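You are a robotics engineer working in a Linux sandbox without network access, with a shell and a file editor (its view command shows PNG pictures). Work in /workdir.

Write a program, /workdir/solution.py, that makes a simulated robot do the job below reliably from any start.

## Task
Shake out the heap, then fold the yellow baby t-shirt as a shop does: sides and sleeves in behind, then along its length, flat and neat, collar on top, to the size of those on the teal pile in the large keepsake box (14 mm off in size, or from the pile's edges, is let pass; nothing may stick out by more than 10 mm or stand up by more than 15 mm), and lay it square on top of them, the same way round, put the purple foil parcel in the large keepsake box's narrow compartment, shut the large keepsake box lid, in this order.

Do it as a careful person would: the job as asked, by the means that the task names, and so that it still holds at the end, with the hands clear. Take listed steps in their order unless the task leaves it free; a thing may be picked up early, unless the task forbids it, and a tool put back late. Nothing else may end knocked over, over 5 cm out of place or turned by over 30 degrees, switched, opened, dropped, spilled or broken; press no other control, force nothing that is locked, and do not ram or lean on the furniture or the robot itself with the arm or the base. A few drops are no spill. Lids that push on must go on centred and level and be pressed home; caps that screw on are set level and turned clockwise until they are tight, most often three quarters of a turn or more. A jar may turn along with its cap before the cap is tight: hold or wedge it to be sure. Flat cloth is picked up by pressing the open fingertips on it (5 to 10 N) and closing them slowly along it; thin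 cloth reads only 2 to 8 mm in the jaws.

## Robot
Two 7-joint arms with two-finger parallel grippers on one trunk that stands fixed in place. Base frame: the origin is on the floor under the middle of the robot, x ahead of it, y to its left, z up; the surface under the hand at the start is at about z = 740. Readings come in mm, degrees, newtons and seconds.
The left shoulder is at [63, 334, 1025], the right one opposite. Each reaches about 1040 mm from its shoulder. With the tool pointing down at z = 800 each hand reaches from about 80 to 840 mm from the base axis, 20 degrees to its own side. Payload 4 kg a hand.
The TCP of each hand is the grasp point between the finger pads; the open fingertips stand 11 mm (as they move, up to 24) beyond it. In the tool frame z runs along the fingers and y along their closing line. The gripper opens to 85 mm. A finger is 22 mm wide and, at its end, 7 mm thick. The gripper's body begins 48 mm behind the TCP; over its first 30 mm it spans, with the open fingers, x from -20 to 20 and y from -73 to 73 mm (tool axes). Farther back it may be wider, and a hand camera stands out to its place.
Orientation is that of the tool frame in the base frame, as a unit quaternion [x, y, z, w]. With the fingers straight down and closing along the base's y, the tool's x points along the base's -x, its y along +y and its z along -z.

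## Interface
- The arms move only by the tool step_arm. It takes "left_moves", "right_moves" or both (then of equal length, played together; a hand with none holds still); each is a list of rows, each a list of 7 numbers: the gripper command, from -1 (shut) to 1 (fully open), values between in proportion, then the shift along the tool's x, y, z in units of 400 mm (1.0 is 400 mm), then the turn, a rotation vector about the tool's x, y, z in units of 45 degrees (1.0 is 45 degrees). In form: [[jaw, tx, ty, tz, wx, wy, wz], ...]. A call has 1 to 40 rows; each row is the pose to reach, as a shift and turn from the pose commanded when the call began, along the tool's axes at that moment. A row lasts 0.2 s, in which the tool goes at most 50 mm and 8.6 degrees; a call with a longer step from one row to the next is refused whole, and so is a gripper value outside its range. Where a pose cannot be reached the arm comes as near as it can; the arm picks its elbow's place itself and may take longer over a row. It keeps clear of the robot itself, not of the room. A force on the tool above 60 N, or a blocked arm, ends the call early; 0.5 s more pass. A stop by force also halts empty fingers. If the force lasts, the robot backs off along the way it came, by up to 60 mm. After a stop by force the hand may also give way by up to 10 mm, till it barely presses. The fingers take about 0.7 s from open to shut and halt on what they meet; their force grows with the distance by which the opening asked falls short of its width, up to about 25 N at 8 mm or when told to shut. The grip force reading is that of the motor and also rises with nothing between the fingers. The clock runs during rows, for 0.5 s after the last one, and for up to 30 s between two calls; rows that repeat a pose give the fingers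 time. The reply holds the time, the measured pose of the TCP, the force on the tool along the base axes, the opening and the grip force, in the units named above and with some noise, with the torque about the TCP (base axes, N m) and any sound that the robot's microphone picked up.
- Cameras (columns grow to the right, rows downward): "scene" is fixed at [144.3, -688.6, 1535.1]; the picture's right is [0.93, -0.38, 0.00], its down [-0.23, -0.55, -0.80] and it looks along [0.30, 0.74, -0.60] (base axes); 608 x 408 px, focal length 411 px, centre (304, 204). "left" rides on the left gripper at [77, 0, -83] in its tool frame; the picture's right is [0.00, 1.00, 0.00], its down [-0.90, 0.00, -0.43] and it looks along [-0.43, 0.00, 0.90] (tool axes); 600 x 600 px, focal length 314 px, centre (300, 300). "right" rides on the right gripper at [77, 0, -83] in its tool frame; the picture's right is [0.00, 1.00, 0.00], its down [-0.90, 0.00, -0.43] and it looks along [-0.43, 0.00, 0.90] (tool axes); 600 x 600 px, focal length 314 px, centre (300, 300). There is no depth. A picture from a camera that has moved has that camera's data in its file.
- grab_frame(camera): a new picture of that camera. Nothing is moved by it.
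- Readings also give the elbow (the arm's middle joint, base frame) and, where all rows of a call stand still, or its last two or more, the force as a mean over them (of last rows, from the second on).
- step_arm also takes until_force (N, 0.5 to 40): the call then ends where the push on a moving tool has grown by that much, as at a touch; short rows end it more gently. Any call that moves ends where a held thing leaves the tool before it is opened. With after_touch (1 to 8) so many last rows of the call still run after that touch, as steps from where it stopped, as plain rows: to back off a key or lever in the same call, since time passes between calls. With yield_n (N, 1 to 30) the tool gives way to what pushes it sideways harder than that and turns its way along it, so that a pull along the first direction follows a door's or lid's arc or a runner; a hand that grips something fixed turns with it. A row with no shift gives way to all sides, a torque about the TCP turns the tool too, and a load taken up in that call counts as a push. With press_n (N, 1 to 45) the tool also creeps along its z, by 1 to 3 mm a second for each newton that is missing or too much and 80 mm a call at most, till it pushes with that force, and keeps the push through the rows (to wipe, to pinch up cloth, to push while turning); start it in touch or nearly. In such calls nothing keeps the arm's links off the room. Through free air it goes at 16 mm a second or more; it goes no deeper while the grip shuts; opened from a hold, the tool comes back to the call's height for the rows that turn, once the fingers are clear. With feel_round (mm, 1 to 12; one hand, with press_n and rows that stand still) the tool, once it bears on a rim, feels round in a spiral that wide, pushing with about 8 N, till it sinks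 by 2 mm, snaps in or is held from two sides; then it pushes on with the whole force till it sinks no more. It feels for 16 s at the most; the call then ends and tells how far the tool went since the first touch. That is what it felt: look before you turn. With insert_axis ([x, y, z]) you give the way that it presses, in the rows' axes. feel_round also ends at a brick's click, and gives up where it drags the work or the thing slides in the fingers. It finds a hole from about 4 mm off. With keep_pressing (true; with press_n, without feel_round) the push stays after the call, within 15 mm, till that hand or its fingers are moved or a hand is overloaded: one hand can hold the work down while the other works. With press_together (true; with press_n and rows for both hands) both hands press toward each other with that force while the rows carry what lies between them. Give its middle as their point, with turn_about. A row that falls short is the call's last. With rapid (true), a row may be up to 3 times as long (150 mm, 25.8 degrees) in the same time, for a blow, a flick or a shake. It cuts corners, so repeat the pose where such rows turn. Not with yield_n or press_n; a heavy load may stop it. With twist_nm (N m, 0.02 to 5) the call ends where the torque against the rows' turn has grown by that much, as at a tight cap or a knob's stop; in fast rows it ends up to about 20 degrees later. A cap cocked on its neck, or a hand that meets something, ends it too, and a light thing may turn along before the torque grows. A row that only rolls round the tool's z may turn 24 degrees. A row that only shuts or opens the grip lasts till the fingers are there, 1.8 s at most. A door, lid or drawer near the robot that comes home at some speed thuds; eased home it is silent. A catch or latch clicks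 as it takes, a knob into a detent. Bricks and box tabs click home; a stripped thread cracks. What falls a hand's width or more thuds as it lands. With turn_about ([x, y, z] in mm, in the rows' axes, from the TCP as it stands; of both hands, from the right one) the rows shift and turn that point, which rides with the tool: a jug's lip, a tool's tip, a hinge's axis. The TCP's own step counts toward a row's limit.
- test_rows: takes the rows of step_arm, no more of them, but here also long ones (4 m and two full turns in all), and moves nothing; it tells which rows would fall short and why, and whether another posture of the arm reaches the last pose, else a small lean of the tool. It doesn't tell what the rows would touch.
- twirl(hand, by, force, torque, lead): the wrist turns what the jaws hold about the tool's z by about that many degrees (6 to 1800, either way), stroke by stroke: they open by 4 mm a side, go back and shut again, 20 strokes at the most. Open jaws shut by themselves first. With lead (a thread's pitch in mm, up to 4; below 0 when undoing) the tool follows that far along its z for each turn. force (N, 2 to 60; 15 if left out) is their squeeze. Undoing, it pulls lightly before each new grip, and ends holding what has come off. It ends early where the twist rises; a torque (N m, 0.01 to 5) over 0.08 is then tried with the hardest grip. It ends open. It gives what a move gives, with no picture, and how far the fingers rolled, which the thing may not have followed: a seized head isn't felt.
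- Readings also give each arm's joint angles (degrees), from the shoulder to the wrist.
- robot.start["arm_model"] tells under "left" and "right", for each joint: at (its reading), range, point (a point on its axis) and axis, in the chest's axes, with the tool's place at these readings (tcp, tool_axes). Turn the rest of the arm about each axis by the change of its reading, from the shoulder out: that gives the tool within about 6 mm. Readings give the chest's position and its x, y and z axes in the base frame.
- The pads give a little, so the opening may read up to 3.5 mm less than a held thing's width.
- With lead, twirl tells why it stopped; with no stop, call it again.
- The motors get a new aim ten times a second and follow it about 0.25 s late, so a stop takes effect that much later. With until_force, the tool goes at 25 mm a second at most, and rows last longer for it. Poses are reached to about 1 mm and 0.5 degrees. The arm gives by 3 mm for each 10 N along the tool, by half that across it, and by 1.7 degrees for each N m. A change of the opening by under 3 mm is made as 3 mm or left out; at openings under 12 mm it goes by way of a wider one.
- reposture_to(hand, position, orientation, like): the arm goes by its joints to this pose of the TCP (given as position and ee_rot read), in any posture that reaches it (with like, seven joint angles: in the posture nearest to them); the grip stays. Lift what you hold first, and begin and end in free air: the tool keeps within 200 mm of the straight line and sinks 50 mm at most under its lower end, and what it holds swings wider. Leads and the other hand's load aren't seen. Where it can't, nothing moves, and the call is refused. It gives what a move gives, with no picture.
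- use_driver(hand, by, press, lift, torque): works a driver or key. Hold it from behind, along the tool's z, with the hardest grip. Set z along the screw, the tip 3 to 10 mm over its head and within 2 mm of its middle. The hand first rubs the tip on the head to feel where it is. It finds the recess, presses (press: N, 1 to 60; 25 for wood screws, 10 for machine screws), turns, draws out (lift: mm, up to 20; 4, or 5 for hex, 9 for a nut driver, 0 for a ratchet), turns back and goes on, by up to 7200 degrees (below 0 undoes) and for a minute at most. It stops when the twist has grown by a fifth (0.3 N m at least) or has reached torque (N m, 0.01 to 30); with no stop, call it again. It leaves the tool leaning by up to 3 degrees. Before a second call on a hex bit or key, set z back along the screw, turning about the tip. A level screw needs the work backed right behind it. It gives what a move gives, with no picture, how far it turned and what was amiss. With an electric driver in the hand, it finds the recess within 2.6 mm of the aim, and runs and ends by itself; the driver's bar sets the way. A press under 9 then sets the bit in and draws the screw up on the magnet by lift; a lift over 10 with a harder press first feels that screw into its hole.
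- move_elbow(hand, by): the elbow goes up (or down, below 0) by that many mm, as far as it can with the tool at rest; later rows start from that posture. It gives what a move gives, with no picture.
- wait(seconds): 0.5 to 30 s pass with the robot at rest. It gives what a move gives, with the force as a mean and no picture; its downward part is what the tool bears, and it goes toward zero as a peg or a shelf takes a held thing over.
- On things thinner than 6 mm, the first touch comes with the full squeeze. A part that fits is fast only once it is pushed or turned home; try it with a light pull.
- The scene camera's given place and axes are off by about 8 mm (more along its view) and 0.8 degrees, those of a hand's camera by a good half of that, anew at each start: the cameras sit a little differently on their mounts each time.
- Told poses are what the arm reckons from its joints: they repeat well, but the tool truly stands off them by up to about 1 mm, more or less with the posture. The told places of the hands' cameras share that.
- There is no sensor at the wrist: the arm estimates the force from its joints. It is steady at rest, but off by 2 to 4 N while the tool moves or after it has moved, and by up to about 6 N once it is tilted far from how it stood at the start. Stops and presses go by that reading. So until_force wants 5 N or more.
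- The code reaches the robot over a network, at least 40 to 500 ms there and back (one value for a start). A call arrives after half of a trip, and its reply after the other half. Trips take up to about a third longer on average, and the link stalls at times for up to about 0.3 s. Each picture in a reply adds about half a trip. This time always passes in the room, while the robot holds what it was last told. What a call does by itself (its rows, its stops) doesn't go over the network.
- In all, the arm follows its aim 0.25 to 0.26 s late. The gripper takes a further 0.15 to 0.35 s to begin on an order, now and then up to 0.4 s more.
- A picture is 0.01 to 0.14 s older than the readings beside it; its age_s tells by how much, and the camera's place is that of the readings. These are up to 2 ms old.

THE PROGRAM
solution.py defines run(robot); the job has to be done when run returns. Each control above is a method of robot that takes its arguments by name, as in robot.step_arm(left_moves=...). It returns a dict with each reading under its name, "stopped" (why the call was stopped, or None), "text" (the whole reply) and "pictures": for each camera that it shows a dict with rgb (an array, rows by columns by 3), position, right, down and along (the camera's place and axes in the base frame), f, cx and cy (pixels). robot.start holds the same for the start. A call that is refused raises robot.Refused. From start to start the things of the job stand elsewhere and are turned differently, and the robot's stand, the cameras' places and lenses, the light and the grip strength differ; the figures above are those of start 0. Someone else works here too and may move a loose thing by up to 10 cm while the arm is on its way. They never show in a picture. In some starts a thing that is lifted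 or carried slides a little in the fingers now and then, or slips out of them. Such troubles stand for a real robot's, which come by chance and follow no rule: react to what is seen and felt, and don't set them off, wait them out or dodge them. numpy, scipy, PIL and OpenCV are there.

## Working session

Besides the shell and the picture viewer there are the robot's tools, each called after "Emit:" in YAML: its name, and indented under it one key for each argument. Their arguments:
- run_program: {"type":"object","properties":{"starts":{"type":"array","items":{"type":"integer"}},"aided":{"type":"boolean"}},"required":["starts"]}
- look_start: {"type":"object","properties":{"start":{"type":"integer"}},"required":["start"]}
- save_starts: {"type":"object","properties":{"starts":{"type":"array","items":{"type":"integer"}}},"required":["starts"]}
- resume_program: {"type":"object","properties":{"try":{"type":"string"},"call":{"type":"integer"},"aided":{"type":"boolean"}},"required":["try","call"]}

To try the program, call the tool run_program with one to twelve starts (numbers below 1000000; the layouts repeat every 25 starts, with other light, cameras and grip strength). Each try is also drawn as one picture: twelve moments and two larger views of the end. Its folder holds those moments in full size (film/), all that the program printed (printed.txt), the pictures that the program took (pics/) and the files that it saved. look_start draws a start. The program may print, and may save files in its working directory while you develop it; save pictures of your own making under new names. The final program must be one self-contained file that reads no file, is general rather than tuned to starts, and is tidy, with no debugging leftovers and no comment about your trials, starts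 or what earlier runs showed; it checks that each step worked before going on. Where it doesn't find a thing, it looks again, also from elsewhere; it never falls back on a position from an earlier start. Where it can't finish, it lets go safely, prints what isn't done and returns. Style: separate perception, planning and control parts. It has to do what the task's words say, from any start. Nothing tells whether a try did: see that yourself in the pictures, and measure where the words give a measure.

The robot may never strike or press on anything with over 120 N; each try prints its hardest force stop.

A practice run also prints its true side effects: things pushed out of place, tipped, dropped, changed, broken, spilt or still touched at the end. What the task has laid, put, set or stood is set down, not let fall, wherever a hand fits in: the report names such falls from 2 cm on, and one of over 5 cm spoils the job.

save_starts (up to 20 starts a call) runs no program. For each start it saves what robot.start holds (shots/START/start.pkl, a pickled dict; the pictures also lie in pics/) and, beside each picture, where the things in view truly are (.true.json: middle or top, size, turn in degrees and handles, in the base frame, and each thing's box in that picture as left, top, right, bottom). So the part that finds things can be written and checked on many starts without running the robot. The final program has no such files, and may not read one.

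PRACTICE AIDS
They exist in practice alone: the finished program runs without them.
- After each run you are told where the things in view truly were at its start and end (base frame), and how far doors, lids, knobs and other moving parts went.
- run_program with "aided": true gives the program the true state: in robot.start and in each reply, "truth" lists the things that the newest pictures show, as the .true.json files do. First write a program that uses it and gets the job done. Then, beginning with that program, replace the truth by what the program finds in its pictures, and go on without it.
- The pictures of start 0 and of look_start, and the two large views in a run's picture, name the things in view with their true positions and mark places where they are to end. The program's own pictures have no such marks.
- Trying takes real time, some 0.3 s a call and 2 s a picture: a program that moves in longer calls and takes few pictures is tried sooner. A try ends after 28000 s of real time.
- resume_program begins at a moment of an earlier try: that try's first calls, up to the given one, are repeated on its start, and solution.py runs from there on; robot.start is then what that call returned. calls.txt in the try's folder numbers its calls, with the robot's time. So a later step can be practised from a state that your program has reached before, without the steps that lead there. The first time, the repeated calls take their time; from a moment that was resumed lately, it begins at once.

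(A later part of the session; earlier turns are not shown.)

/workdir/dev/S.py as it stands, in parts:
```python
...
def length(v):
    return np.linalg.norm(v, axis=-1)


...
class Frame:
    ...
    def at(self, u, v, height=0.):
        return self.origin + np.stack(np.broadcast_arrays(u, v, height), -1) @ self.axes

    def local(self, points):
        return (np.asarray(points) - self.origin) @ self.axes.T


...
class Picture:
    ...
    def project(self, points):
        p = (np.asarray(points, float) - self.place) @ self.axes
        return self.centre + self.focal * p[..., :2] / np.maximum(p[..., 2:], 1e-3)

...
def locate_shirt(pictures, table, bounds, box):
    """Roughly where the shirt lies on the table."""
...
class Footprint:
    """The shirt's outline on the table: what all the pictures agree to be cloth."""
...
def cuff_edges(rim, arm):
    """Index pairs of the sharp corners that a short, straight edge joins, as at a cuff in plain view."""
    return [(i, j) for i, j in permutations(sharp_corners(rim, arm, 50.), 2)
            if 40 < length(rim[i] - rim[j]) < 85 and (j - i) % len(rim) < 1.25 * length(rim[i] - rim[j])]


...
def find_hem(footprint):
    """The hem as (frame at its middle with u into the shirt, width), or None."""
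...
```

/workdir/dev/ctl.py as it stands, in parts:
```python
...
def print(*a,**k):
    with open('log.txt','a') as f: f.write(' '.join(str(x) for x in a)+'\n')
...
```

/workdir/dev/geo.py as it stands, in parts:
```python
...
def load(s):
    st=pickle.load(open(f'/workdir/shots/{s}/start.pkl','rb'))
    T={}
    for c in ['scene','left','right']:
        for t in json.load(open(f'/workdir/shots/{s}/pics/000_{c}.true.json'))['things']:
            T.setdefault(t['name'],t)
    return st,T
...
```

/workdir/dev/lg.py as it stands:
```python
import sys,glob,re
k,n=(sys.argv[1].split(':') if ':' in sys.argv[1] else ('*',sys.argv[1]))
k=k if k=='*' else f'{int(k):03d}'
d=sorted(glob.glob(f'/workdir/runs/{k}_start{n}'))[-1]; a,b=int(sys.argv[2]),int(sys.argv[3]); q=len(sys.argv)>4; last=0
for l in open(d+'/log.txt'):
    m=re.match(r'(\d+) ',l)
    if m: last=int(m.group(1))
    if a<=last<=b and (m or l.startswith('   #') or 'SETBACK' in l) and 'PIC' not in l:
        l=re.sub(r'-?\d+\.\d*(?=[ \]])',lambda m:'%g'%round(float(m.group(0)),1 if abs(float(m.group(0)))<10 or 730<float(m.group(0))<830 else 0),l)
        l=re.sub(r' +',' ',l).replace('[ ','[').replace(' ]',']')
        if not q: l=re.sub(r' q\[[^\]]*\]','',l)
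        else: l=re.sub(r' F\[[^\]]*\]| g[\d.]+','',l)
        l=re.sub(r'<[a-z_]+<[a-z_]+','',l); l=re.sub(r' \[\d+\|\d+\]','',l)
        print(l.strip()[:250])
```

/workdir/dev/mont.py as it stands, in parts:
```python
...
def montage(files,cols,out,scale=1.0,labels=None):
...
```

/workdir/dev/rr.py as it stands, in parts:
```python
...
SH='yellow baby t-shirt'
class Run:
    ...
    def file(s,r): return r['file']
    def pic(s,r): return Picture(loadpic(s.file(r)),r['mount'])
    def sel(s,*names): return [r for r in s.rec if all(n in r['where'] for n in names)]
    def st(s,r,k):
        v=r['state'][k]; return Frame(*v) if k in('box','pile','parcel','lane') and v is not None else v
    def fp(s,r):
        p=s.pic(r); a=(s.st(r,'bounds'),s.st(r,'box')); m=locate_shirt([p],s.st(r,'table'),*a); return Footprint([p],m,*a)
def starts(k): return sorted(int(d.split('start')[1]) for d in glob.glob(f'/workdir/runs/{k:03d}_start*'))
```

View /workdir/view/a.png

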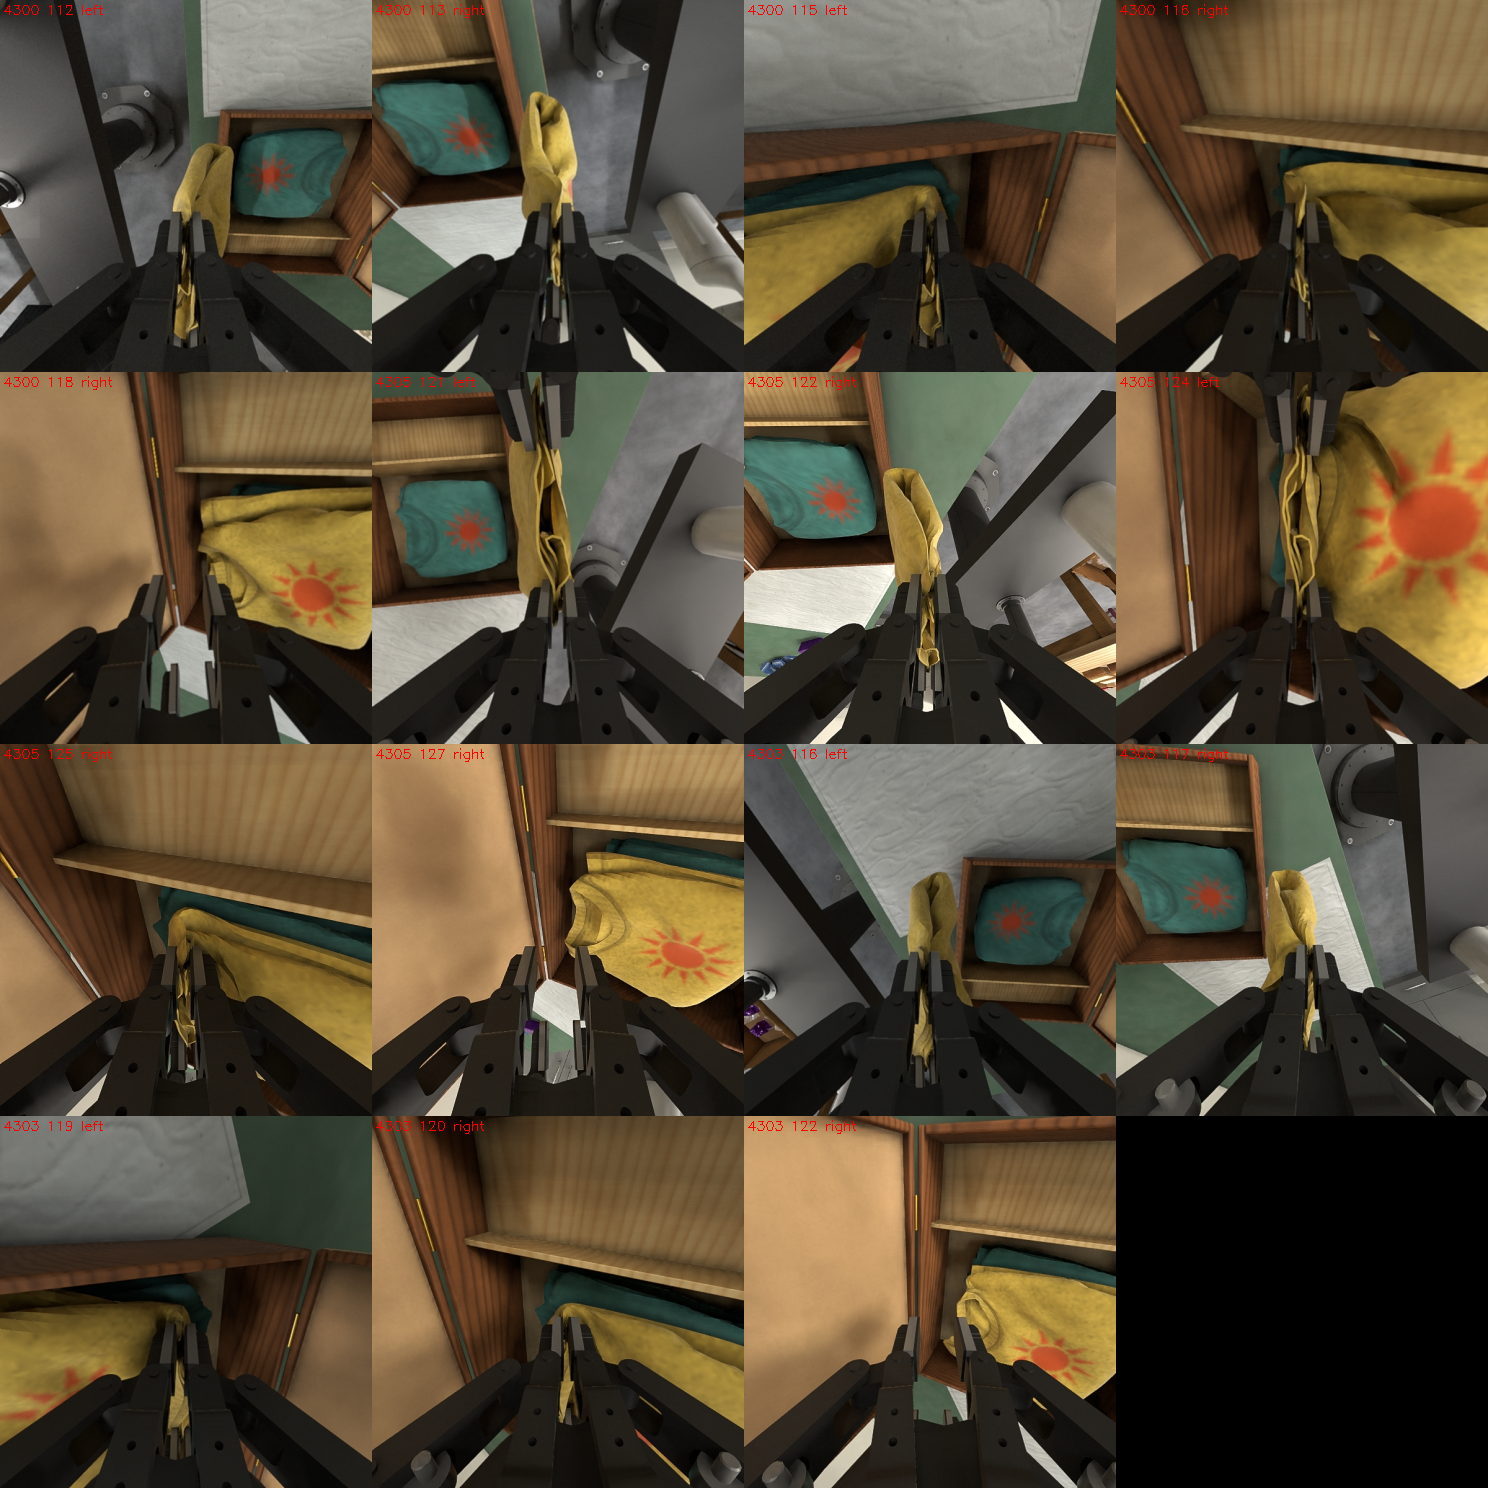

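```bash
cd /workdir/dev; cat tail.py logs.py; cat build.py
```

```text
# ---------------------------------------------------------------- dev only
import os, re, sys, time, pickle, traceback
np.set_printoptions(precision=1, suppress=True, linewidth=250)
START = int(re.search(r'start(\d+)', os.getcwd()).group(1))
REC = []; ALL_TRUTH = []
def log(*a):
    with open('log.txt', 'a') as f: f.write(' '.join(str(x) for x in a) + '\n')
def where():
    f = sys._getframe(); names = []
    while f:
        if isinstance(f.f_locals.get('self'), Job) and f.f_code.co_name[0] != '<': names.append(f.f_code.co_name)
        f = f.f_back
    return names
class Proxy:
    def __init__(s, r): s.r = r; s.start = r.start; s.Refused = r.Refused; s.n = 0; s.t0 = time.time(); s.job = None; s.t = 0
    def __getattr__(s, name):
        def call(**k):
            s.n += 1; w = where()
            try: r = getattr(s.r, name)(**k)
            except s.Refused as e:
                log(s.n, 'REFUSED', name, w, e); s.n -= 1; raise
            head = '%d [%.0f|%.0f] %s' % (s.n, r.get('t', s.t), time.time() - s.t0, '<'.join(w[:3])); J = s.job
            if name == 'grab_frame':
                T = {t['name']: t for t in r.get('truth', [])}; c = k['camera']; ALL_TRUTH[:] = r.get('truth', [])
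                import copy
                REC.append(dict(n=s.n, cam=c, where=w, truth=T, mount=J.hands.mount[c].copy(),
                                state={a: (lambda v: (v.origin, v.yaw) if isinstance(v, Frame) else v)(getattr(J, a)) for a in ('table', 'bounds', 'box', 'pile', 'parcel', 'shirt', 'lane')},
                                pose=dict(J.hands.pose)))
                pickle.dump(REC, open('rec.pkl', 'wb')); log(head, 'PIC', c)
            else:
                s.t = r['t']; out = []
                for h in HANDS:
                    if h + '_moves' in k or k.get('hand') == h or name == 'wait':
                        R = Rotation.from_quat(r[h + '_ee_rot']).as_matrix(); x = pose_of(np.array(r[h + '_position']) + TIP * R[:, 2], R)
                        e = np.array(r[h + '_elbow']) - J.planner.arms[h].links(x, R)[0]
                        out.append('%s%s F%s w%.1f el%.0f q%s g%.1f' % (h[0], x, np.array(r[h + '_ft_force']), r[h + '_gripper_width'], length(e), np.array(r[h + '_joint angles']).round().astype(int), r[h + '_grip_force']))
                notes = [l for l in r['text'].split('\n') if re.search('reach|sound|short|left the|heard|clear of', l)]
                log(head, name[:4], len(k.get('left_moves', k.get('right_moves', []))), *out, 'STOP ' + str(r['stopped']) if r['stopped'] else '', *['!! ' + l for l in notes])
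            return r
        return call
def run(robot):
    P = Proxy(robot); job = P.job = Job(P)
    for step in variant(job):
        try: getattr(job, step)()
        except Exception as e:
            log('FAILED', step, traceback.format_exc()); print('FAILED', step, repr(e)[:100])
            if step == 'survey': return
            try:
                job.hands.set_jaws(HANDS, 60.); job.hands.follow({h: [shifted(job.hands.pose[h], 60 * UP)] for h in HANDS}); job.furnish()
            except Exception: pass

_old_put = Job.put_down_cloth
def _put(self):
    log('SETBACK', repr(sys.exc_info()[1])[:160], [x.name for x in traceback.extract_tb(sys.exc_info()[2])] if sys.exc_info()[2] else ''); return _old_put(self)
Job.put_down_cloth = _put

def _wrap(owner, name, after):
    old = getattr(owner, name) if isinstance(owner, type) else globals()[name]
    def new(*a, **k):
        try: r = old(*a, **k)
        except Setback as e:
            log('   #', name, 'raised', e); raise
        try: log('   #', name, after(r, *a, **k))
        except Exception as e: log('   # logfail', name, repr(e))
        return r
    if isinstance(owner, type): setattr(owner, name, new)
    else: globals()[name] = new
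def _r(x): return np.round(np.asarray(x, float), 1).tolist()
_wrap(Stack, '__init__', lambda r, s, *a: ('bounds', _r(s.bounds), 'top', _r(s.top), 'level', _r(s.level), {k: _r(v) for k, v in s.errors.items()}))
def _flat(r, s, fp, hem, width):
    return 'flaw %.2f width %.0f depth %.0f sleeves' % (s.flaw, width, hem.local(fp.rim)[:, 0].max()), [_r(extreme(fp, s.frame, 0., side, (30., 200.))) for side in (1, -1)], 'area', fp.area
_wrap(FlatShirt, '__init__', _flat)
_wrap(None, 'find_hem', lambda r, fp: (r and (_r(r[0].origin), _r(r[0].yaw), _r(r[1])), 'area', fp.area, 'print', fp.print_area))
_wrap(None, 'nearest_cloth', lambda r, p, strip, v: (_r(r), _r(v)))
_wrap(None, 'hanging_tips', lambda r, p, grip: [_r(t - grip) for t in r])
_wrap(None, 'plan_last_fold', lambda r, p, strip, pile, hem_u, half: ({h: _r(hem_u[h]) for h in HANDS}, 'half', _r(half), 'strip', _r(strip.origin), _r(strip.yaw), {h: _r(r[h][[0, 2, 3, -1], 3:]) for h in HANDS}))
_wrap(None, 'pile_moved', lambda r, *a, **k: r)
_wrap(None, 'parcel_in_slot', lambda r, *a: r)
_wrap(None, 'lid_is_shut', lambda r, *a: r)
_wrap(Job, 'turn_over', lambda r, s, frame, *a: _r(a))
_wrap(Job, 'stroke_in', lambda r, s, frame, *a: _r(a))
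_wrap(Job, 'neaten_strip', lambda r, s, *a: ([_r(reach_across(r[1], r[0], side, np.arange(30., 341., 30.))) for side in (1, -1)]))
for _n in ('lay_by_ends', 'lay_by_hem', 'lay_by_shoulders', 'fold_onto_pile', 'take_shirt_back', 'move_parcel', 'fold_side', 'measure_box'):
    _wrap(Job, _n, lambda r, *a, **k: 'done')
_wrap(Job, 'stack_shirt', lambda r, *a: (print('stack', r), r)[1])
def tell(job, label):
    T = REC[-1]['truth']; t = T.get('yellow baby t-shirt'); L = lambda a: job.pile.local(np.array(a)).round().astype(int).tolist()
    if t: log('   # T', label, 'corners', L(t['corners']), 'own', L(t['own_corners']), 'neck', L(t['neck']), 'top', round(t['top_z'] - job.pile.origin[2]), 'teal', [L(x['centre'])[:2] for x in ALL_TRUTH if x['name'].startswith('folded teal')])
def snap(job, label, cams=('right',)):
    for c in cams: job.hands.look(c)
    tell(job, label)
_old_unpinch = Hands.unpinch
def _unpinch(self, onward):
    job = self.robot.job; snap(job, 'laid', HANDS); _old_unpinch(self, onward); snap(job, 'released')
Hands.unpinch = _unpinch
_old_ms = Job.measure_stack
def _ms(self):
    try: return _old_ms(self)
    finally: tell(self, 'stack')
Job.measure_stack = _ms

_old_gs = Job.gather_shoulders
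def _gs(self, strip, runs):
    try: return _old_gs(self, strip, runs)
    finally: tell(self, 'lift')
Job.gather_shoulders = _gs
import glob,sys
parts=sorted(glob.glob('/workdir/src/p[0-9]*.py'))
src=''.join(open(p).read() for p in parts)
open('/workdir/dev/S.py','w').write(src)
if __name__=='__main__' and len(sys.argv)>1:
    extra=open(sys.argv[1]).read() if sys.argv[1]!='final' else ''
    open('/workdir/solution.py','w').write(src+extra)
```

```bash
cd /workdir; sed -n 1,252p src/p1_see.py
```

```text
# ======================================================================================
# Perception
# ======================================================================================

class Picture:
    """A picture with its camera; `mount` corrects the camera's told place and axes."""

    def __init__(self, raw, mount=np.zeros(6)):
        self.raw = raw
        axes = np.array([raw['right'], raw['down'], raw['along']], float).T
        self.place = np.asarray(raw['position'], float) + axes @ mount[:3]
        self.axes = axes @ Rotation.from_rotvec(mount[3:], degrees=True).as_matrix()
        self.focal = raw['f']
        self.centre = np.array([raw['cx'], raw['cy']]) - .5

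    @property
    def rgb(self):
        return np.asarray(self.raw['rgb'], np.float32)[..., :3]

    def project(self, points):
        p = (np.asarray(points, float) - self.place) @ self.axes
        return self.centre + self.focal * p[..., :2] / np.maximum(p[..., 2:], 1e-3)

    def rays(self, pixels):
        p = (np.asarray(pixels, float) - self.centre) / self.focal
        return unit(np.concatenate([p, np.ones_like(p[..., :1])], -1) @ self.axes.T)

    def on_plane(self, pixels, height):
        rays = self.rays(pixels)
        return self.place + rays * (height - self.place[2]) / rays[..., 2:]

    def sample(self, image, points):
        """The values of an image at a table of points; 0 outside the picture."""
        pixels = self.project(points).astype(np.float32)
        return cv2.remap(image.astype(np.float32), pixels[..., 0], pixels[..., 1], cv2.INTER_LINEAR)

    def log_channels(self):
        return np.log(cv2.GaussianBlur(self.rgb, (0, 0), .8) + 4.).transpose(2, 0, 1)

    def colour(self, name):
        """Mask of one of the scene's colours, from ratios that hold in light and shade."""
        r, g, b = self.log_channels()
        red, warm, lit = r - g, g - b, np.maximum(r, g) > np.log(36.)
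        if name == 'purple':
            return (red > .3) & (warm < -.45) & (b > np.log(24.))
        return lit & {'yellow': (red > -.1) & (warm > .42) & (warm - red > .3),
                      'rich yellow': (red > -.1) & (red < .45) & (warm - red > .5),
                      'glare': (g > np.log(232.)) & (warm > .2) & (abs(red) < .1),
                      'print': (red > .55) & (warm > .15),
                      'teal': (red < -.34) & (warm > -.15) & (warm < .3),
                      'table': (red > -.36) & (red < -.06) & (warm > .05) & (warm < .42),
                      'sheet': (abs(red) < .12) & (abs(warm) < .2) & (g > np.log(95.)),
                      'wood': (red + warm > .26) & (red > .02) & (warm > .05)}[name]

    def unobstructed(self):
        """The part of a hand camera's picture that its open fingers leave free."""
        mask = np.zeros(self.rgb.shape[:2], bool)
        mask[2:int(self.centre[1] + .14 * self.focal), 2:-2] = True
        return mask


class Chart:
    """A level, square-meshed map: columns run along the frame's u, rows along its v."""

    def __init__(self, frame, half_u, half_v, step):
        self.frame, self.step, self.corner = frame, step, -np.array([half_u, half_v], float)
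        self.u, self.v = np.meshgrid(np.arange(-half_u, half_u, step), np.arange(-half_v, half_v, step))
        self.points = frame.at(self.u, self.v)

    def mask(self, picture, mask):
        return picture.sample(mask, self.points) > .5

    def place(self, cells):
        uv = self.corner + self.step * np.asarray(cells, float)
        return self.frame.at(uv[..., 0], uv[..., 1])


def disc(radius):
    size = 2 * max(1, int(round(radius))) + 1
    return cv2.getStructuringElement(cv2.MORPH_ELLIPSE, (size, size))


def morph(mask, operation, radius):
    return cv2.morphologyEx(mask.astype(np.uint8), operation, disc(radius)) > 0


def outline(mask):
    """The outer contour of a mask's largest patch, or None."""
    found, _ = cv2.findContours(mask.astype(np.uint8), cv2.RETR_EXTERNAL, cv2.CHAIN_APPROX_NONE)
    return max(found, key=cv2.contourArea)[:, 0] if found else None


def largest_patch(mask):
    """The largest patch of a mask, with its holes filled."""
    patch, contour = np.zeros(mask.shape, np.uint8), outline(mask)
    if contour is not None:
        cv2.fillPoly(patch, [contour], 1)
    return patch > 0


def grain(grey, fine, coarse):
    """A texture with its shading taken out and its contrast evened."""
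    band = cv2.GaussianBlur(grey, (0, 0), fine) - cv2.GaussianBlur(grey, (0, 0), coarse)
    return band / np.sqrt(cv2.GaussianBlur(band ** 2, (0, 0), 1.2 * coarse) + 5e-5)


def table_matches(pictures, table):
    """Spots of the table's grain seen in two pictures: rows of (i, j, pixel i, pixel j, weight)."""
    middle = np.mean([p.place for p in pictures], 0)
    chart = Chart(Frame(np.r_[middle[0] + 60., middle[1], table], 0.), 400, 640, 2.)
    half, search = 18, 10
    grains, bare = [], []
    for p in pictures:
        grey = p.sample(np.log(p.rgb.mean(2) + 8.), chart.points)
        grains.append(np.pad(grain(grey, 1.3, 5.), half + search))
        mask = morph(chart.mask(p, (p.colour('table') | p.colour('sheet')) & p.unobstructed()), cv2.MORPH_CLOSE, 2)
        bare.append(cv2.erode(mask.astype(np.uint8), np.ones((49, 49)), borderValue=0) > 0)
    rows = []
    for i, j in combinations(range(len(pictures)), 2):
        for r, c in np.argwhere((bare[i] & bare[j])[::14, ::14]) * 14:
            window = np.s_[r:r + 2 * (half + search) + 1, c:c + 2 * (half + search) + 1]
            tile = grains[i][window][search:-search, search:-search]
            score = cv2.matchTemplate(grains[j][window], tile, cv2.TM_CCOEFF_NORMED)
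            _, peak, _, (x, y) = cv2.minMaxLoc(score)
            if peak < .35 or not (0 < x < 2 * search and 0 < y < 2 * search):
                continue
            n = score[y - 1:y + 2, x - 1:x + 2]
            twist = (n[2, 2] + n[0, 0] - n[0, 2] - n[2, 0]) / 4
            bend = -np.array([[n[1, 2] + n[1, 0] - 2 * peak, twist], [twist, n[2, 1] + n[0, 1] - 2 * peak]])
            sharpness = np.linalg.eigvalsh(bend)[0]
            if sharpness > .01:
                shift = [x - search, y - search] + np.linalg.solve(bend, [n[1, 2] - n[1, 0], n[2, 1] - n[0, 1]]) / 2
                rows.append([i, j, *pictures[i].project(chart.place([c, r])),
                             *pictures[j].project(chart.place([c, r] + shift)), np.sqrt(sharpness / (1.05 - peak))])
    return np.array(rows).reshape(-1, 7)


def calibrate_mount(raws, table):
    """How a hand camera truly sits: the correction that makes its views of the table agree."""
    matches = table_matches([Picture(raw) for raw in raws], table)
    spread = np.array([4., 4., 6., .45, .45, .45])

    def disagreement(x):
        spots = np.zeros((2, len(matches), 3))
        for k, raw in enumerate(raws):
            picture = Picture(raw, x * spread)
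            for end in (0, 1):
                seen = matches[:, end] == k
                spots[end, seen] = picture.on_plane(matches[seen, 2 + 2 * end:4 + 2 * end], table)
        return np.r_[(2. * (spots[0] - spots[1])[:, :2] * matches[:, 6:]).ravel(), .6 * x]

    return least_squares(disagreement, np.zeros(6), loss='soft_l1', f_scale=.7).x * spread


def find_table(pictures, table):
    """The table top's extent: near and far x, right and left y."""
    chart = Chart(Frame(np.array([650., 0., table]), 0.), 550, 1200, 3.)
    green = sum(chart.mask(p, p.colour('table') & p.unobstructed()) for p in pictures) > 0
    green = morph(green, cv2.MORPH_OPEN, 4)
    xs, ys = np.flatnonzero(green.sum(0) > 60), np.flatnonzero(green.sum(1) > 40)
    if not len(xs) or not len(ys):
        return None
    (near, right, _), (far, left, _) = chart.place([[xs[0], ys[0]], [xs[-1], ys[-1]]])
    return near, far, right, left


def box_edges(box):
    """Points just inside and just outside the rim's three free edges and the lid's two sides."""
    t = np.linspace(-.9, .9, 25)
    rim = [(-BOX_HALF[0] + 0 * t, BOX_HALF[1] * t, 1., 0.)]
    rim += [(BOX_HALF[0] * t, s * BOX_HALF[1] + 0 * t, 0., -s) for s in (1., -1.)]
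    return [np.concatenate([box.at(u + du * d, v + dv * d, BOX_HEIGHT) for u, v, du, dv in rim] +
                           [lid_point(box, 70. + 60. * t, s * (BOX_HALF[1] - d)) for s in (1., -1.)])
            for d in (2.5, -2.5)]


def pile_mask(picture, covered):
    """The pile's top: teal, or yellow once it is covered."""
    teal = picture.colour('teal') & picture.unobstructed()
    return teal | shirt_against_wood(picture) if covered else teal


def locate_box(pictures, table, covered=False):
    """The open box, roughly: around the pile, turned so that rim and lid fall on wood."""
    chart = Chart(Frame(np.array([600., 0., table + PILE_HEIGHT]), 0.), 400, 900, 3.)
    patches = [largest_patch(morph(chart.mask(p, pile_mask(p, covered)), cv2.MORPH_OPEN, 2)) for p in pictures]
    best = int(np.argmax([patch.sum() for patch in patches]))
    if patches[best].sum() * chart.step ** 2 < .4 * PILE_SIZE.prod():
        return None
    pile, picture = chart.points[patches[best]].mean(0), pictures[best]
    wood = cv2.GaussianBlur(picture.colour('wood') - .5, (0, 0), 2.) * picture.unobstructed()
    t = np.linspace(-1., 1., 15)

    def match(box):
        def ring(grow, height):
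            a, b = BOX_HALF + grow
            return np.concatenate([box.at(a * t, b, height), box.at(a * t, -b, height), box.at(-a, b * t, height)])
        lid = lid_point(box, np.array([[20.], [70.], [120.]]), 120. * t).reshape(-1, 3)
        beyond = np.concatenate([ring(18., BOX_HEIGHT), ring(18., 0.)]).reshape(2, -1, 3)
        return (picture.sample(wood, np.array([ring(-6., BOX_HEIGHT), lid])).sum()
                - picture.sample(wood, beyond).min(0).sum())

    guesses = [Frame(Frame(pile, yaw).at(du, dv, -PILE_HEIGHT), yaw)
               for yaw, du, dv in product(range(-60, 61, 4), range(-24, 25, 12), range(-56, -7, 12))]
    return max(guesses, key=match)


def refine_box(picture, guesses):
    """The box, finely, from a picture taken over it; None where its edges aren't near any guess."""
    r, _, b = picture.rgb.transpose(2, 0, 1)
    warmth = np.clip((r - b) / (.35 * cv2.GaussianBlur(r, (0, 0), 6.) + 8.), 0., 1.)

    def moved(d, box):
        return Frame(box.at(d[0], d[1]), box.yaw + d[2] / 2.)

    def contrast(d, box, image):
        inside, outside = picture.sample(image, np.array(box_edges(moved(d, box))))
        return -np.mean(inside - outside)

    soft = cv2.GaussianBlur(warmth, (0, 0), 2.5)
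    shifts = product(range(-20, 21, 5), range(-20, 21, 5), range(-12, 13, 4))
    shift, box = min(product(shifts, guesses), key=lambda trial: contrast(*trial, soft))
    for image, reach in ((soft, 3.), (cv2.GaussianBlur(warmth, (0, 0), .8), 1.5)):
        fit = minimize(contrast, shift, (box, image), 'Nelder-Mead',
                       options=dict(initial_simplex=shift + reach * np.eye(4, 3), xatol=.1, fatol=1e-3))
        shift = fit.x
    return moved(shift, box) if fit.fun < -.3 else None


def extent(local, stray=.3):
    """Low and high bounds in u and v of a patch's points, that percentage of stray ones left out."""
    return np.percentile(local[:, :2], [stray, 100. - stray], axis=0)


def find_pile(picture, box):
    """The middle of the pile's top, turned as the box."""
    chart = Chart(Frame(box.at(0., 0., PILE_HEIGHT - .7 * SHIRT_THICKNESS), box.yaw), *BOX_HALF, 1.)
    patch = largest_patch(morph(chart.mask(picture, picture.colour('teal')), cv2.MORPH_OPEN, 1))
    if patch.sum() < .6 * PILE_SIZE.prod():
        return None
    return Frame(box.at(*extent(box.local(chart.points[patch]), .03).mean(0), PILE_HEIGHT), box.yaw)


def pile_moved(picture, pile, covered=False):
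    """Whether the pile shows well outside the place that it is thought to have."""
    chart = Chart(Frame(pile.at(0., 0., 20. * covered), pile.yaw), 220, 220, 2.)
    patch = largest_patch(morph(chart.mask(picture, pile_mask(picture, covered)), cv2.MORPH_OPEN, 3))
    beyond = (abs(chart.u) > PILE_SIZE[0] / 2 + 18.) | (abs(chart.v) > PILE_SIZE[1] / 2 + 18.)
    return (patch & beyond).sum() * chart.step ** 2 > 1200.
```

```bash
cd /workdir/dev; cat > t82.py <<'E'
from rr import *
k=int(sys.argv[1]); ims=[];labs=[]
for n in map(int,sys.argv[2:]):
    R=Run(n,f'{k:03d}'); last=-9; c=0
    for r in R.sel('shirt_outline','spread_shirt')[2:]:
        if r['n']-last>4 and c<5: ims.append(cv2.imread(R.file(r))[30:400,90:510]); labs.append(f"{n} {r['n']} {r['cam']}"); c+=1
        last=r['n']
    while c<5: ims.append(0*ims[0]); labs.append(''); c+=1
montage(ims,5,'/workdir/view/a.png',.75,labs)
E
python3 t82.py 35 4314 4319 4309 4323; python3 lg.py 35:4316 157 175 | cut -c1-260
```

```text
157 shake_and_lay step 7 l[626 582 807.9 90 -0.3 -4.9] F[-0.6 -0.8 -0.3] w24 el83 g0.1 r[625 484 808.5 -69 43 42] F[-1.3 -0.8 0.9] w24 el49 g0.1
# take_shirt_back done
158 send move 0 l[626 582 808 90 -0.3 -4.9] F[-0.9 -0.9 1.3] w24 el40 g0
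159 send step 20 l[314 534 1111 -0.2 16 0.1] F[-0.8 -0.4 1.3] w85 el13 g0.1 r[400 -230 1160 -20 8.1 0.2] F[0.2 -0.8 -0.2] w85 el1 g0.1
161 send step 3 l[421 533 1128 0.1 -0.5 0.3] F[-1.1 -1.2 0.3] w85 el1 g0.1 r[400 -230 1159 -20 8.2 0.2] F[-0.6 -1.6 1.1] w85 el1 g0.1
# pile_moved False
# pile_moved False
# find_hem (None, 'area', np.int64(49690), 'print', np.int64(472))
# spread_cuffs None
163 take_cloth step 17 l[402 650 1160 20 7.8 0.2] F[-0.3 -0.6 0.8] w40 el16 g0 r[313 476 803.1 34 29 20] F[-1.2 -1.5 -0.5] w40 el13 g0.1
164 take_cloth step 13 r[313 476 803.3 34 29 20] F[-1.2 -1.5 -0.6] w40 el13 g0.1 !! right hand out of reach, approached as far as the arm can: row 1 (row 1: the arm would meet the other arm; short by 33 mm and 0 degrees)
# lay_by_ends raised a move ended early: out of reach
SETBACK Setback('a move ended early: out of reach') ['spread_shirt', 'new', 'lay_by_ends', 'take_end', 'take_cloth', 'pinch', 'play']
165 put_down_cloth wait 0 l[402 650 1161 20 7.8 0.2] F[-0.3 -0.6 0.9] w40 el16 g0 r[313 476 803.2 34 29 20] F[-1.2 -1.5 -0.6] w40 el13 g0.1
166 put_down_cloth step 1 l[402 650 1161 20 7.8 0.2] F[-0.2 -0.6 0.9] w40 el16 g0.1
167 put_down_cloth step 3 l[403 684 1160 20 7.7 0.2] F[-0.7 -1 0.8] w40 el28 g0.2 !! left hand out of reach, approached as far as the arm can: row 2 (row 2: the arm would meet the other arm; short by 33 mm and 0 degrees)
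168 let_go wait 0 l[403 684 1160 20 7.7 0.3] F[-0.7 -1 0.8] w40 el27 g0.1 r[313 476 803.1 34 29 20] F[-1.4 -1.9 -0.8] w40 el13 g0.1
169 let_go step 5 l[403 684 1160 20 7.7 0.3] F[-0.7 -0.9 0.9] w40 el27 g0.1 r[313 476 803.1 34 29 20] F[-1.4 -1.9 -0.9] w40 el13 g0.1 !! right hand out of reach, approached as far as the arm can: row 3 (row 3: the arm would meet the other arm; short 
170 send step 17 l[312 532 1112 -0.2 16 -0.4] F[-1.7 -1 0.8] w85 el20 g0 r[398 -231 1160 -20 8.3 0.2] F[-2.5 -0.8 -0.1] w85 el2 g0
172 send step 3 l[417 532 1129 0.3 0 -0.3] F[-0.8 -0.7 1.1] w85 el7 g0 r[398 -230 1160 -20 8.3 0.2] F[-2 -1.1 -0.2] w85 el2 g0
# pile_moved False
# pile_moved False
174 take_cloth step 17 l[399 650 1161 20 8 -0.2] F[-0.2 -0.4 0.1] w40 el17 g0 r[315 454 810 32 29 19] F[-1.8 -0.4 -0.7] w40 el14 g0 !! right hand out of reach, approached as far as the arm can: row 17 (row 17: the arm would meet the other arm; short 
# lay_by_ends raised a move ended early: out of reach
SETBACK Setback('a move ended early: out of reach') ['spread_shirt', 'new', 'lay_by_ends', 'take_end', 'take_cloth', 'travel', 'play']
175 put_down_cloth wait 0 l[399 649 1161 20 8 -0.3] F[-0.1 -1.4 0.6] w40 el17 g0 r[315 454 810 32 29 19] F[-1.8 -0.4 -0.7] w40 el14 g0
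```

View /workdir/view/a.png

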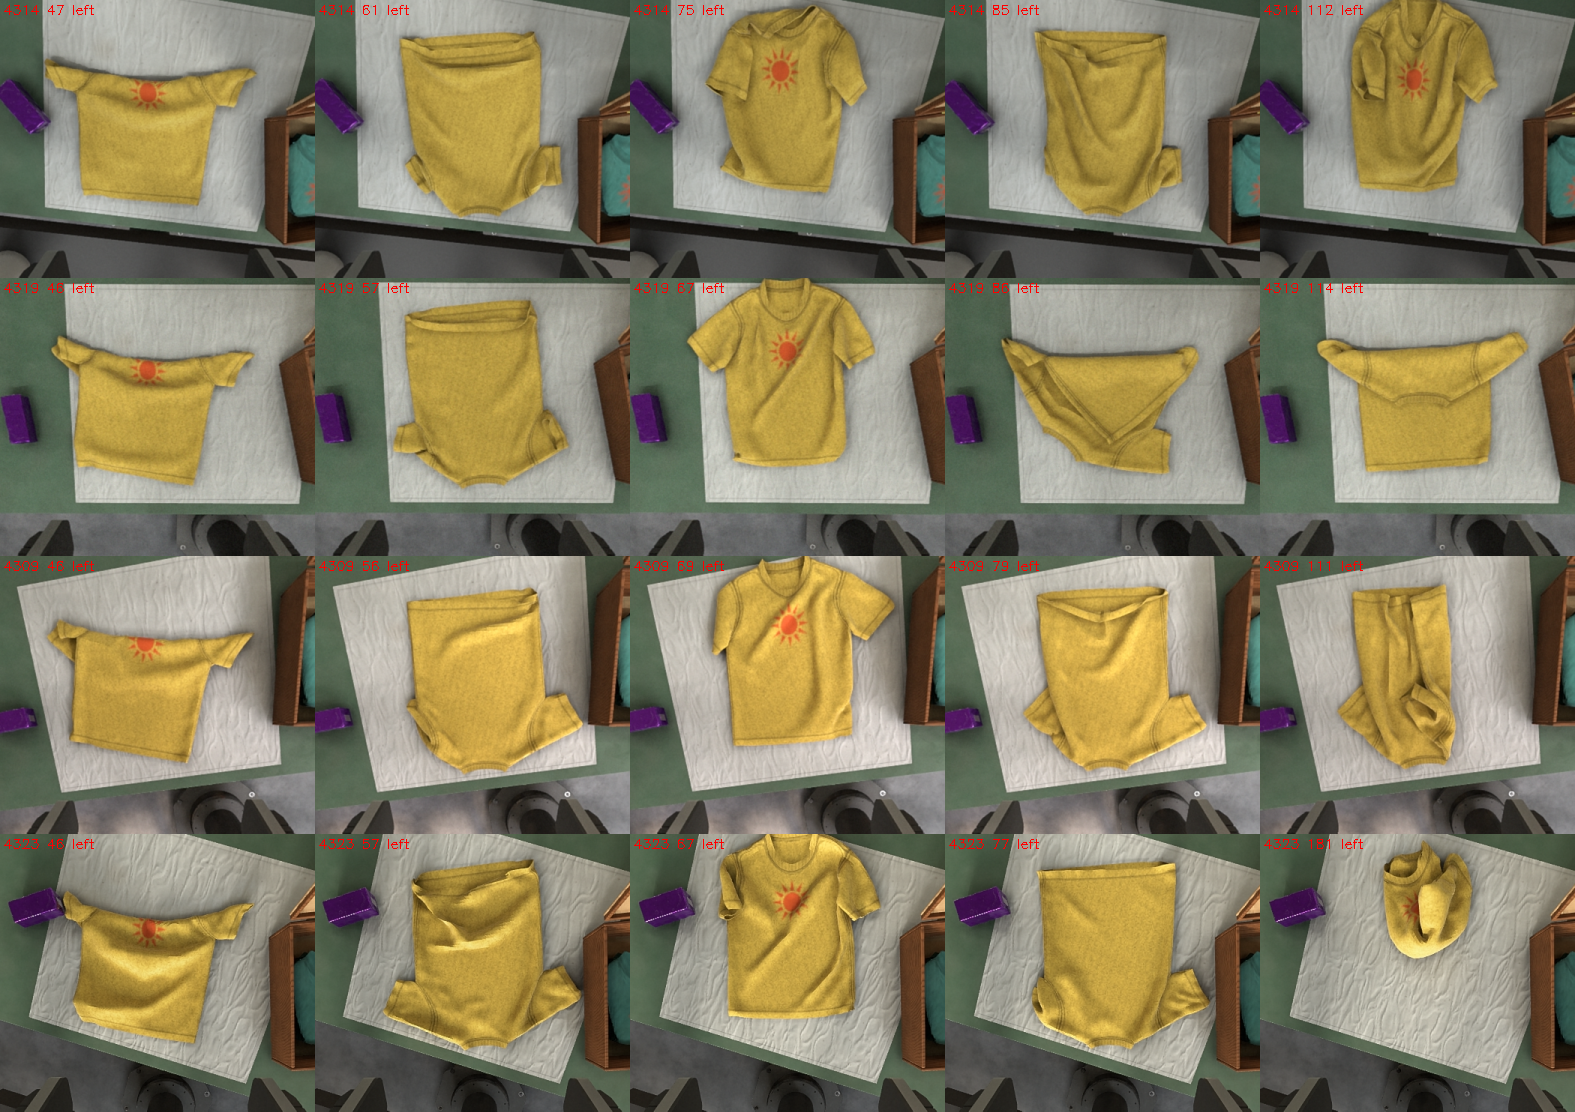

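```bash
cd /workdir/dev; cat t71.py; cat > t83.py <<'E'
from rr import *
import pickle
# cache all footprints of the spreading states
out=[]
for k in (34,35):
  for n in starts(k):
    R=Run(n,f'{k:03d}'); rs=R.sel('shirt_outline','spread_shirt'); groups=[]
    for r in rs:
        if groups and r['n']-groups[-1][-1]['n']<=4: groups[-1].append(r)
        else: groups.append([r])
    for g in groups[1:]:
        ps=[R.pic(r) for r in g]; a=(R.st(g[0],'bounds'),R.st(g[0],'box'))
        try:
            m=locate_shirt(ps,R.st(g[0],'table'),*a); fp=Footprint(ps,m,*a)
        except Exception as e: print(n,g[0]['n'],e); continue
        lane=R.st(g[0],'lane'); u,v=np.meshgrid(np.arange(460,-30,-2.),np.arange(260,-260,-2.),indexing='ij')
        px=ps[0].project(lane.at(u,v,4.)).astype(np.float32); im=cv2.remap(ps[0].rgb,px[...,0],px[...,1],cv2.INTER_LINEAR).astype(np.uint8)
        fp.pictures=None; fp.depths=fp.depths.astype(np.float32); fp.chart.points=fp.chart.u=fp.chart.v=None
        out.append((k,n,g[0]['n'],fp,lane,im,g[0]['truth'].get(SH)))
pickle.dump(out,open('/tmp/fps.pkl','wb')); print(len(out))
E
time python3 t83.py
```

```text
from rr import *
import S
def cuffs(footprint):
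    rim = footprint.rim
    reach = length(rim - footprint.middle)
    out=[]
    for i, j in permutations(sharp_corners(rim, 10, 50.), 2):
        if 40 < length(rim[i] - rim[j]) < 85 and (j - i) % len(rim) < 1.25 * length(rim[i] - rim[j]):
            m=(rim[i]+rim[j])/2; f=Frame(m,bearing(rim[j]-rim[i])+90)
            far=rim[length(rim-m).argmax()]
            out.append((rim[i],rim[j],far,length(far-m)))
    return out
ims=[];labs=[];data=[]
for k,ns in ((34,starts(34)),(27,[4101])):
  for n in ns:
    R=Run(n,f'{k:03d}'); last=-9; prev=None
    for r in R.sel('shirt_outline','spread_shirt'):
        if r['n']-last>4 and r['n']>40:
            try: F=R.fp(r)
            except Exception: continue
            if (find_hem(F) is None or F.area<50000) and (prev is None or abs(prev-F.area)>400):
                prev=F.area; data.append((n,r['n'],F.rim,F.middle,F.mask,r['truth'].get(SH),r['state']['lane']))
                p=R.pic(r); im=cv2.imread(R.file(r)); P=lambda x:tuple(p.project(x).astype(int))
                for a,b,far,d in cuffs(F):
                    col=(0,0,255) if d>300 else (255,0,0)
                    cv2.line(im,P(a),P(b),col,3); cv2.line(im,P((a+b)/2),P(far),col,1); cv2.putText(im,'%.0f/%.0f'%(length(a-b),d),P((a+b)/2),0,.6,(0,0,0),2)
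                ims.append(im[70:340,110:490]); labs.append(f"{n} {r['n']}")
        last=r['n']
pickle.dump(data,open('/tmp/nohem.pkl','wb'))
montage(ims,7,'/workdir/view/a.png',.6,labs)
190
real	1m15.792s
user	1m9.701s
sys	0m8.589s
```

```bash
cd /workdir/dev; cat > t84.py <<'E'
from rr import *
D=pickle.load(open('/tmp/fps.pkl','rb')); print(D[3][6])
ims=[];labs=[];prev=None
for k,n,c,F,lane,im,T in D:
    hem=find_hem(F)
    good=hem and (F.area>62000)
    if good or F.area==prev or n==4316: continue
    prev=F.area
    im=im[...,::-1].copy(); P=lambda x:(int((260-lane.local(x)[1])/2),int((460-lane.local(x)[0])/2))
    rim=F.rim
    for i,j in cuff_edges(rim,12):
        L=length(rim[i]-rim[j]); cv2.line(im,P(rim[i]),P(rim[j]),(0,0,255) if L>55 else (255,0,0),2); cv2.putText(im,'%.0f'%L,P((rim[i]+rim[j])/2),0,.4,(0,0,0),1)
    if hem: cv2.line(im,P(hem[0].at(0,hem[1]/2)),P(hem[0].at(0,-hem[1]/2)),(255,0,255),2)
    ims.append(im[10:240,10:250]); labs.append(f'{n} {c} {F.area//1000}')
print(len(ims)); a=int(sys.argv[1])
montage(ims[a:a+48],8,'/workdir/view/a.png',.85,labs[a:a+48])
E
python3 t84.py 30
```

```text
{'name': 'yellow baby t-shirt', 'centre': [606.0, 338.0, 750.0], 'corners': [[521.0, 264.0, 755.0], [636.0, 194.0, 755.0], [697.0, 524.0, 760.0], [514.0, 454.0, 751.0]], 'top_z': 798.0, 'own_corners': [[514.0, 454.0, 751.0], [679.0, 538.0, 750.0], [488.0, 365.0, 744.0], [559.0, 270.0, 745.0]], 'lies_open': 0.47, 'neck': [609.0, 226.0, 785.0]}
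89
```

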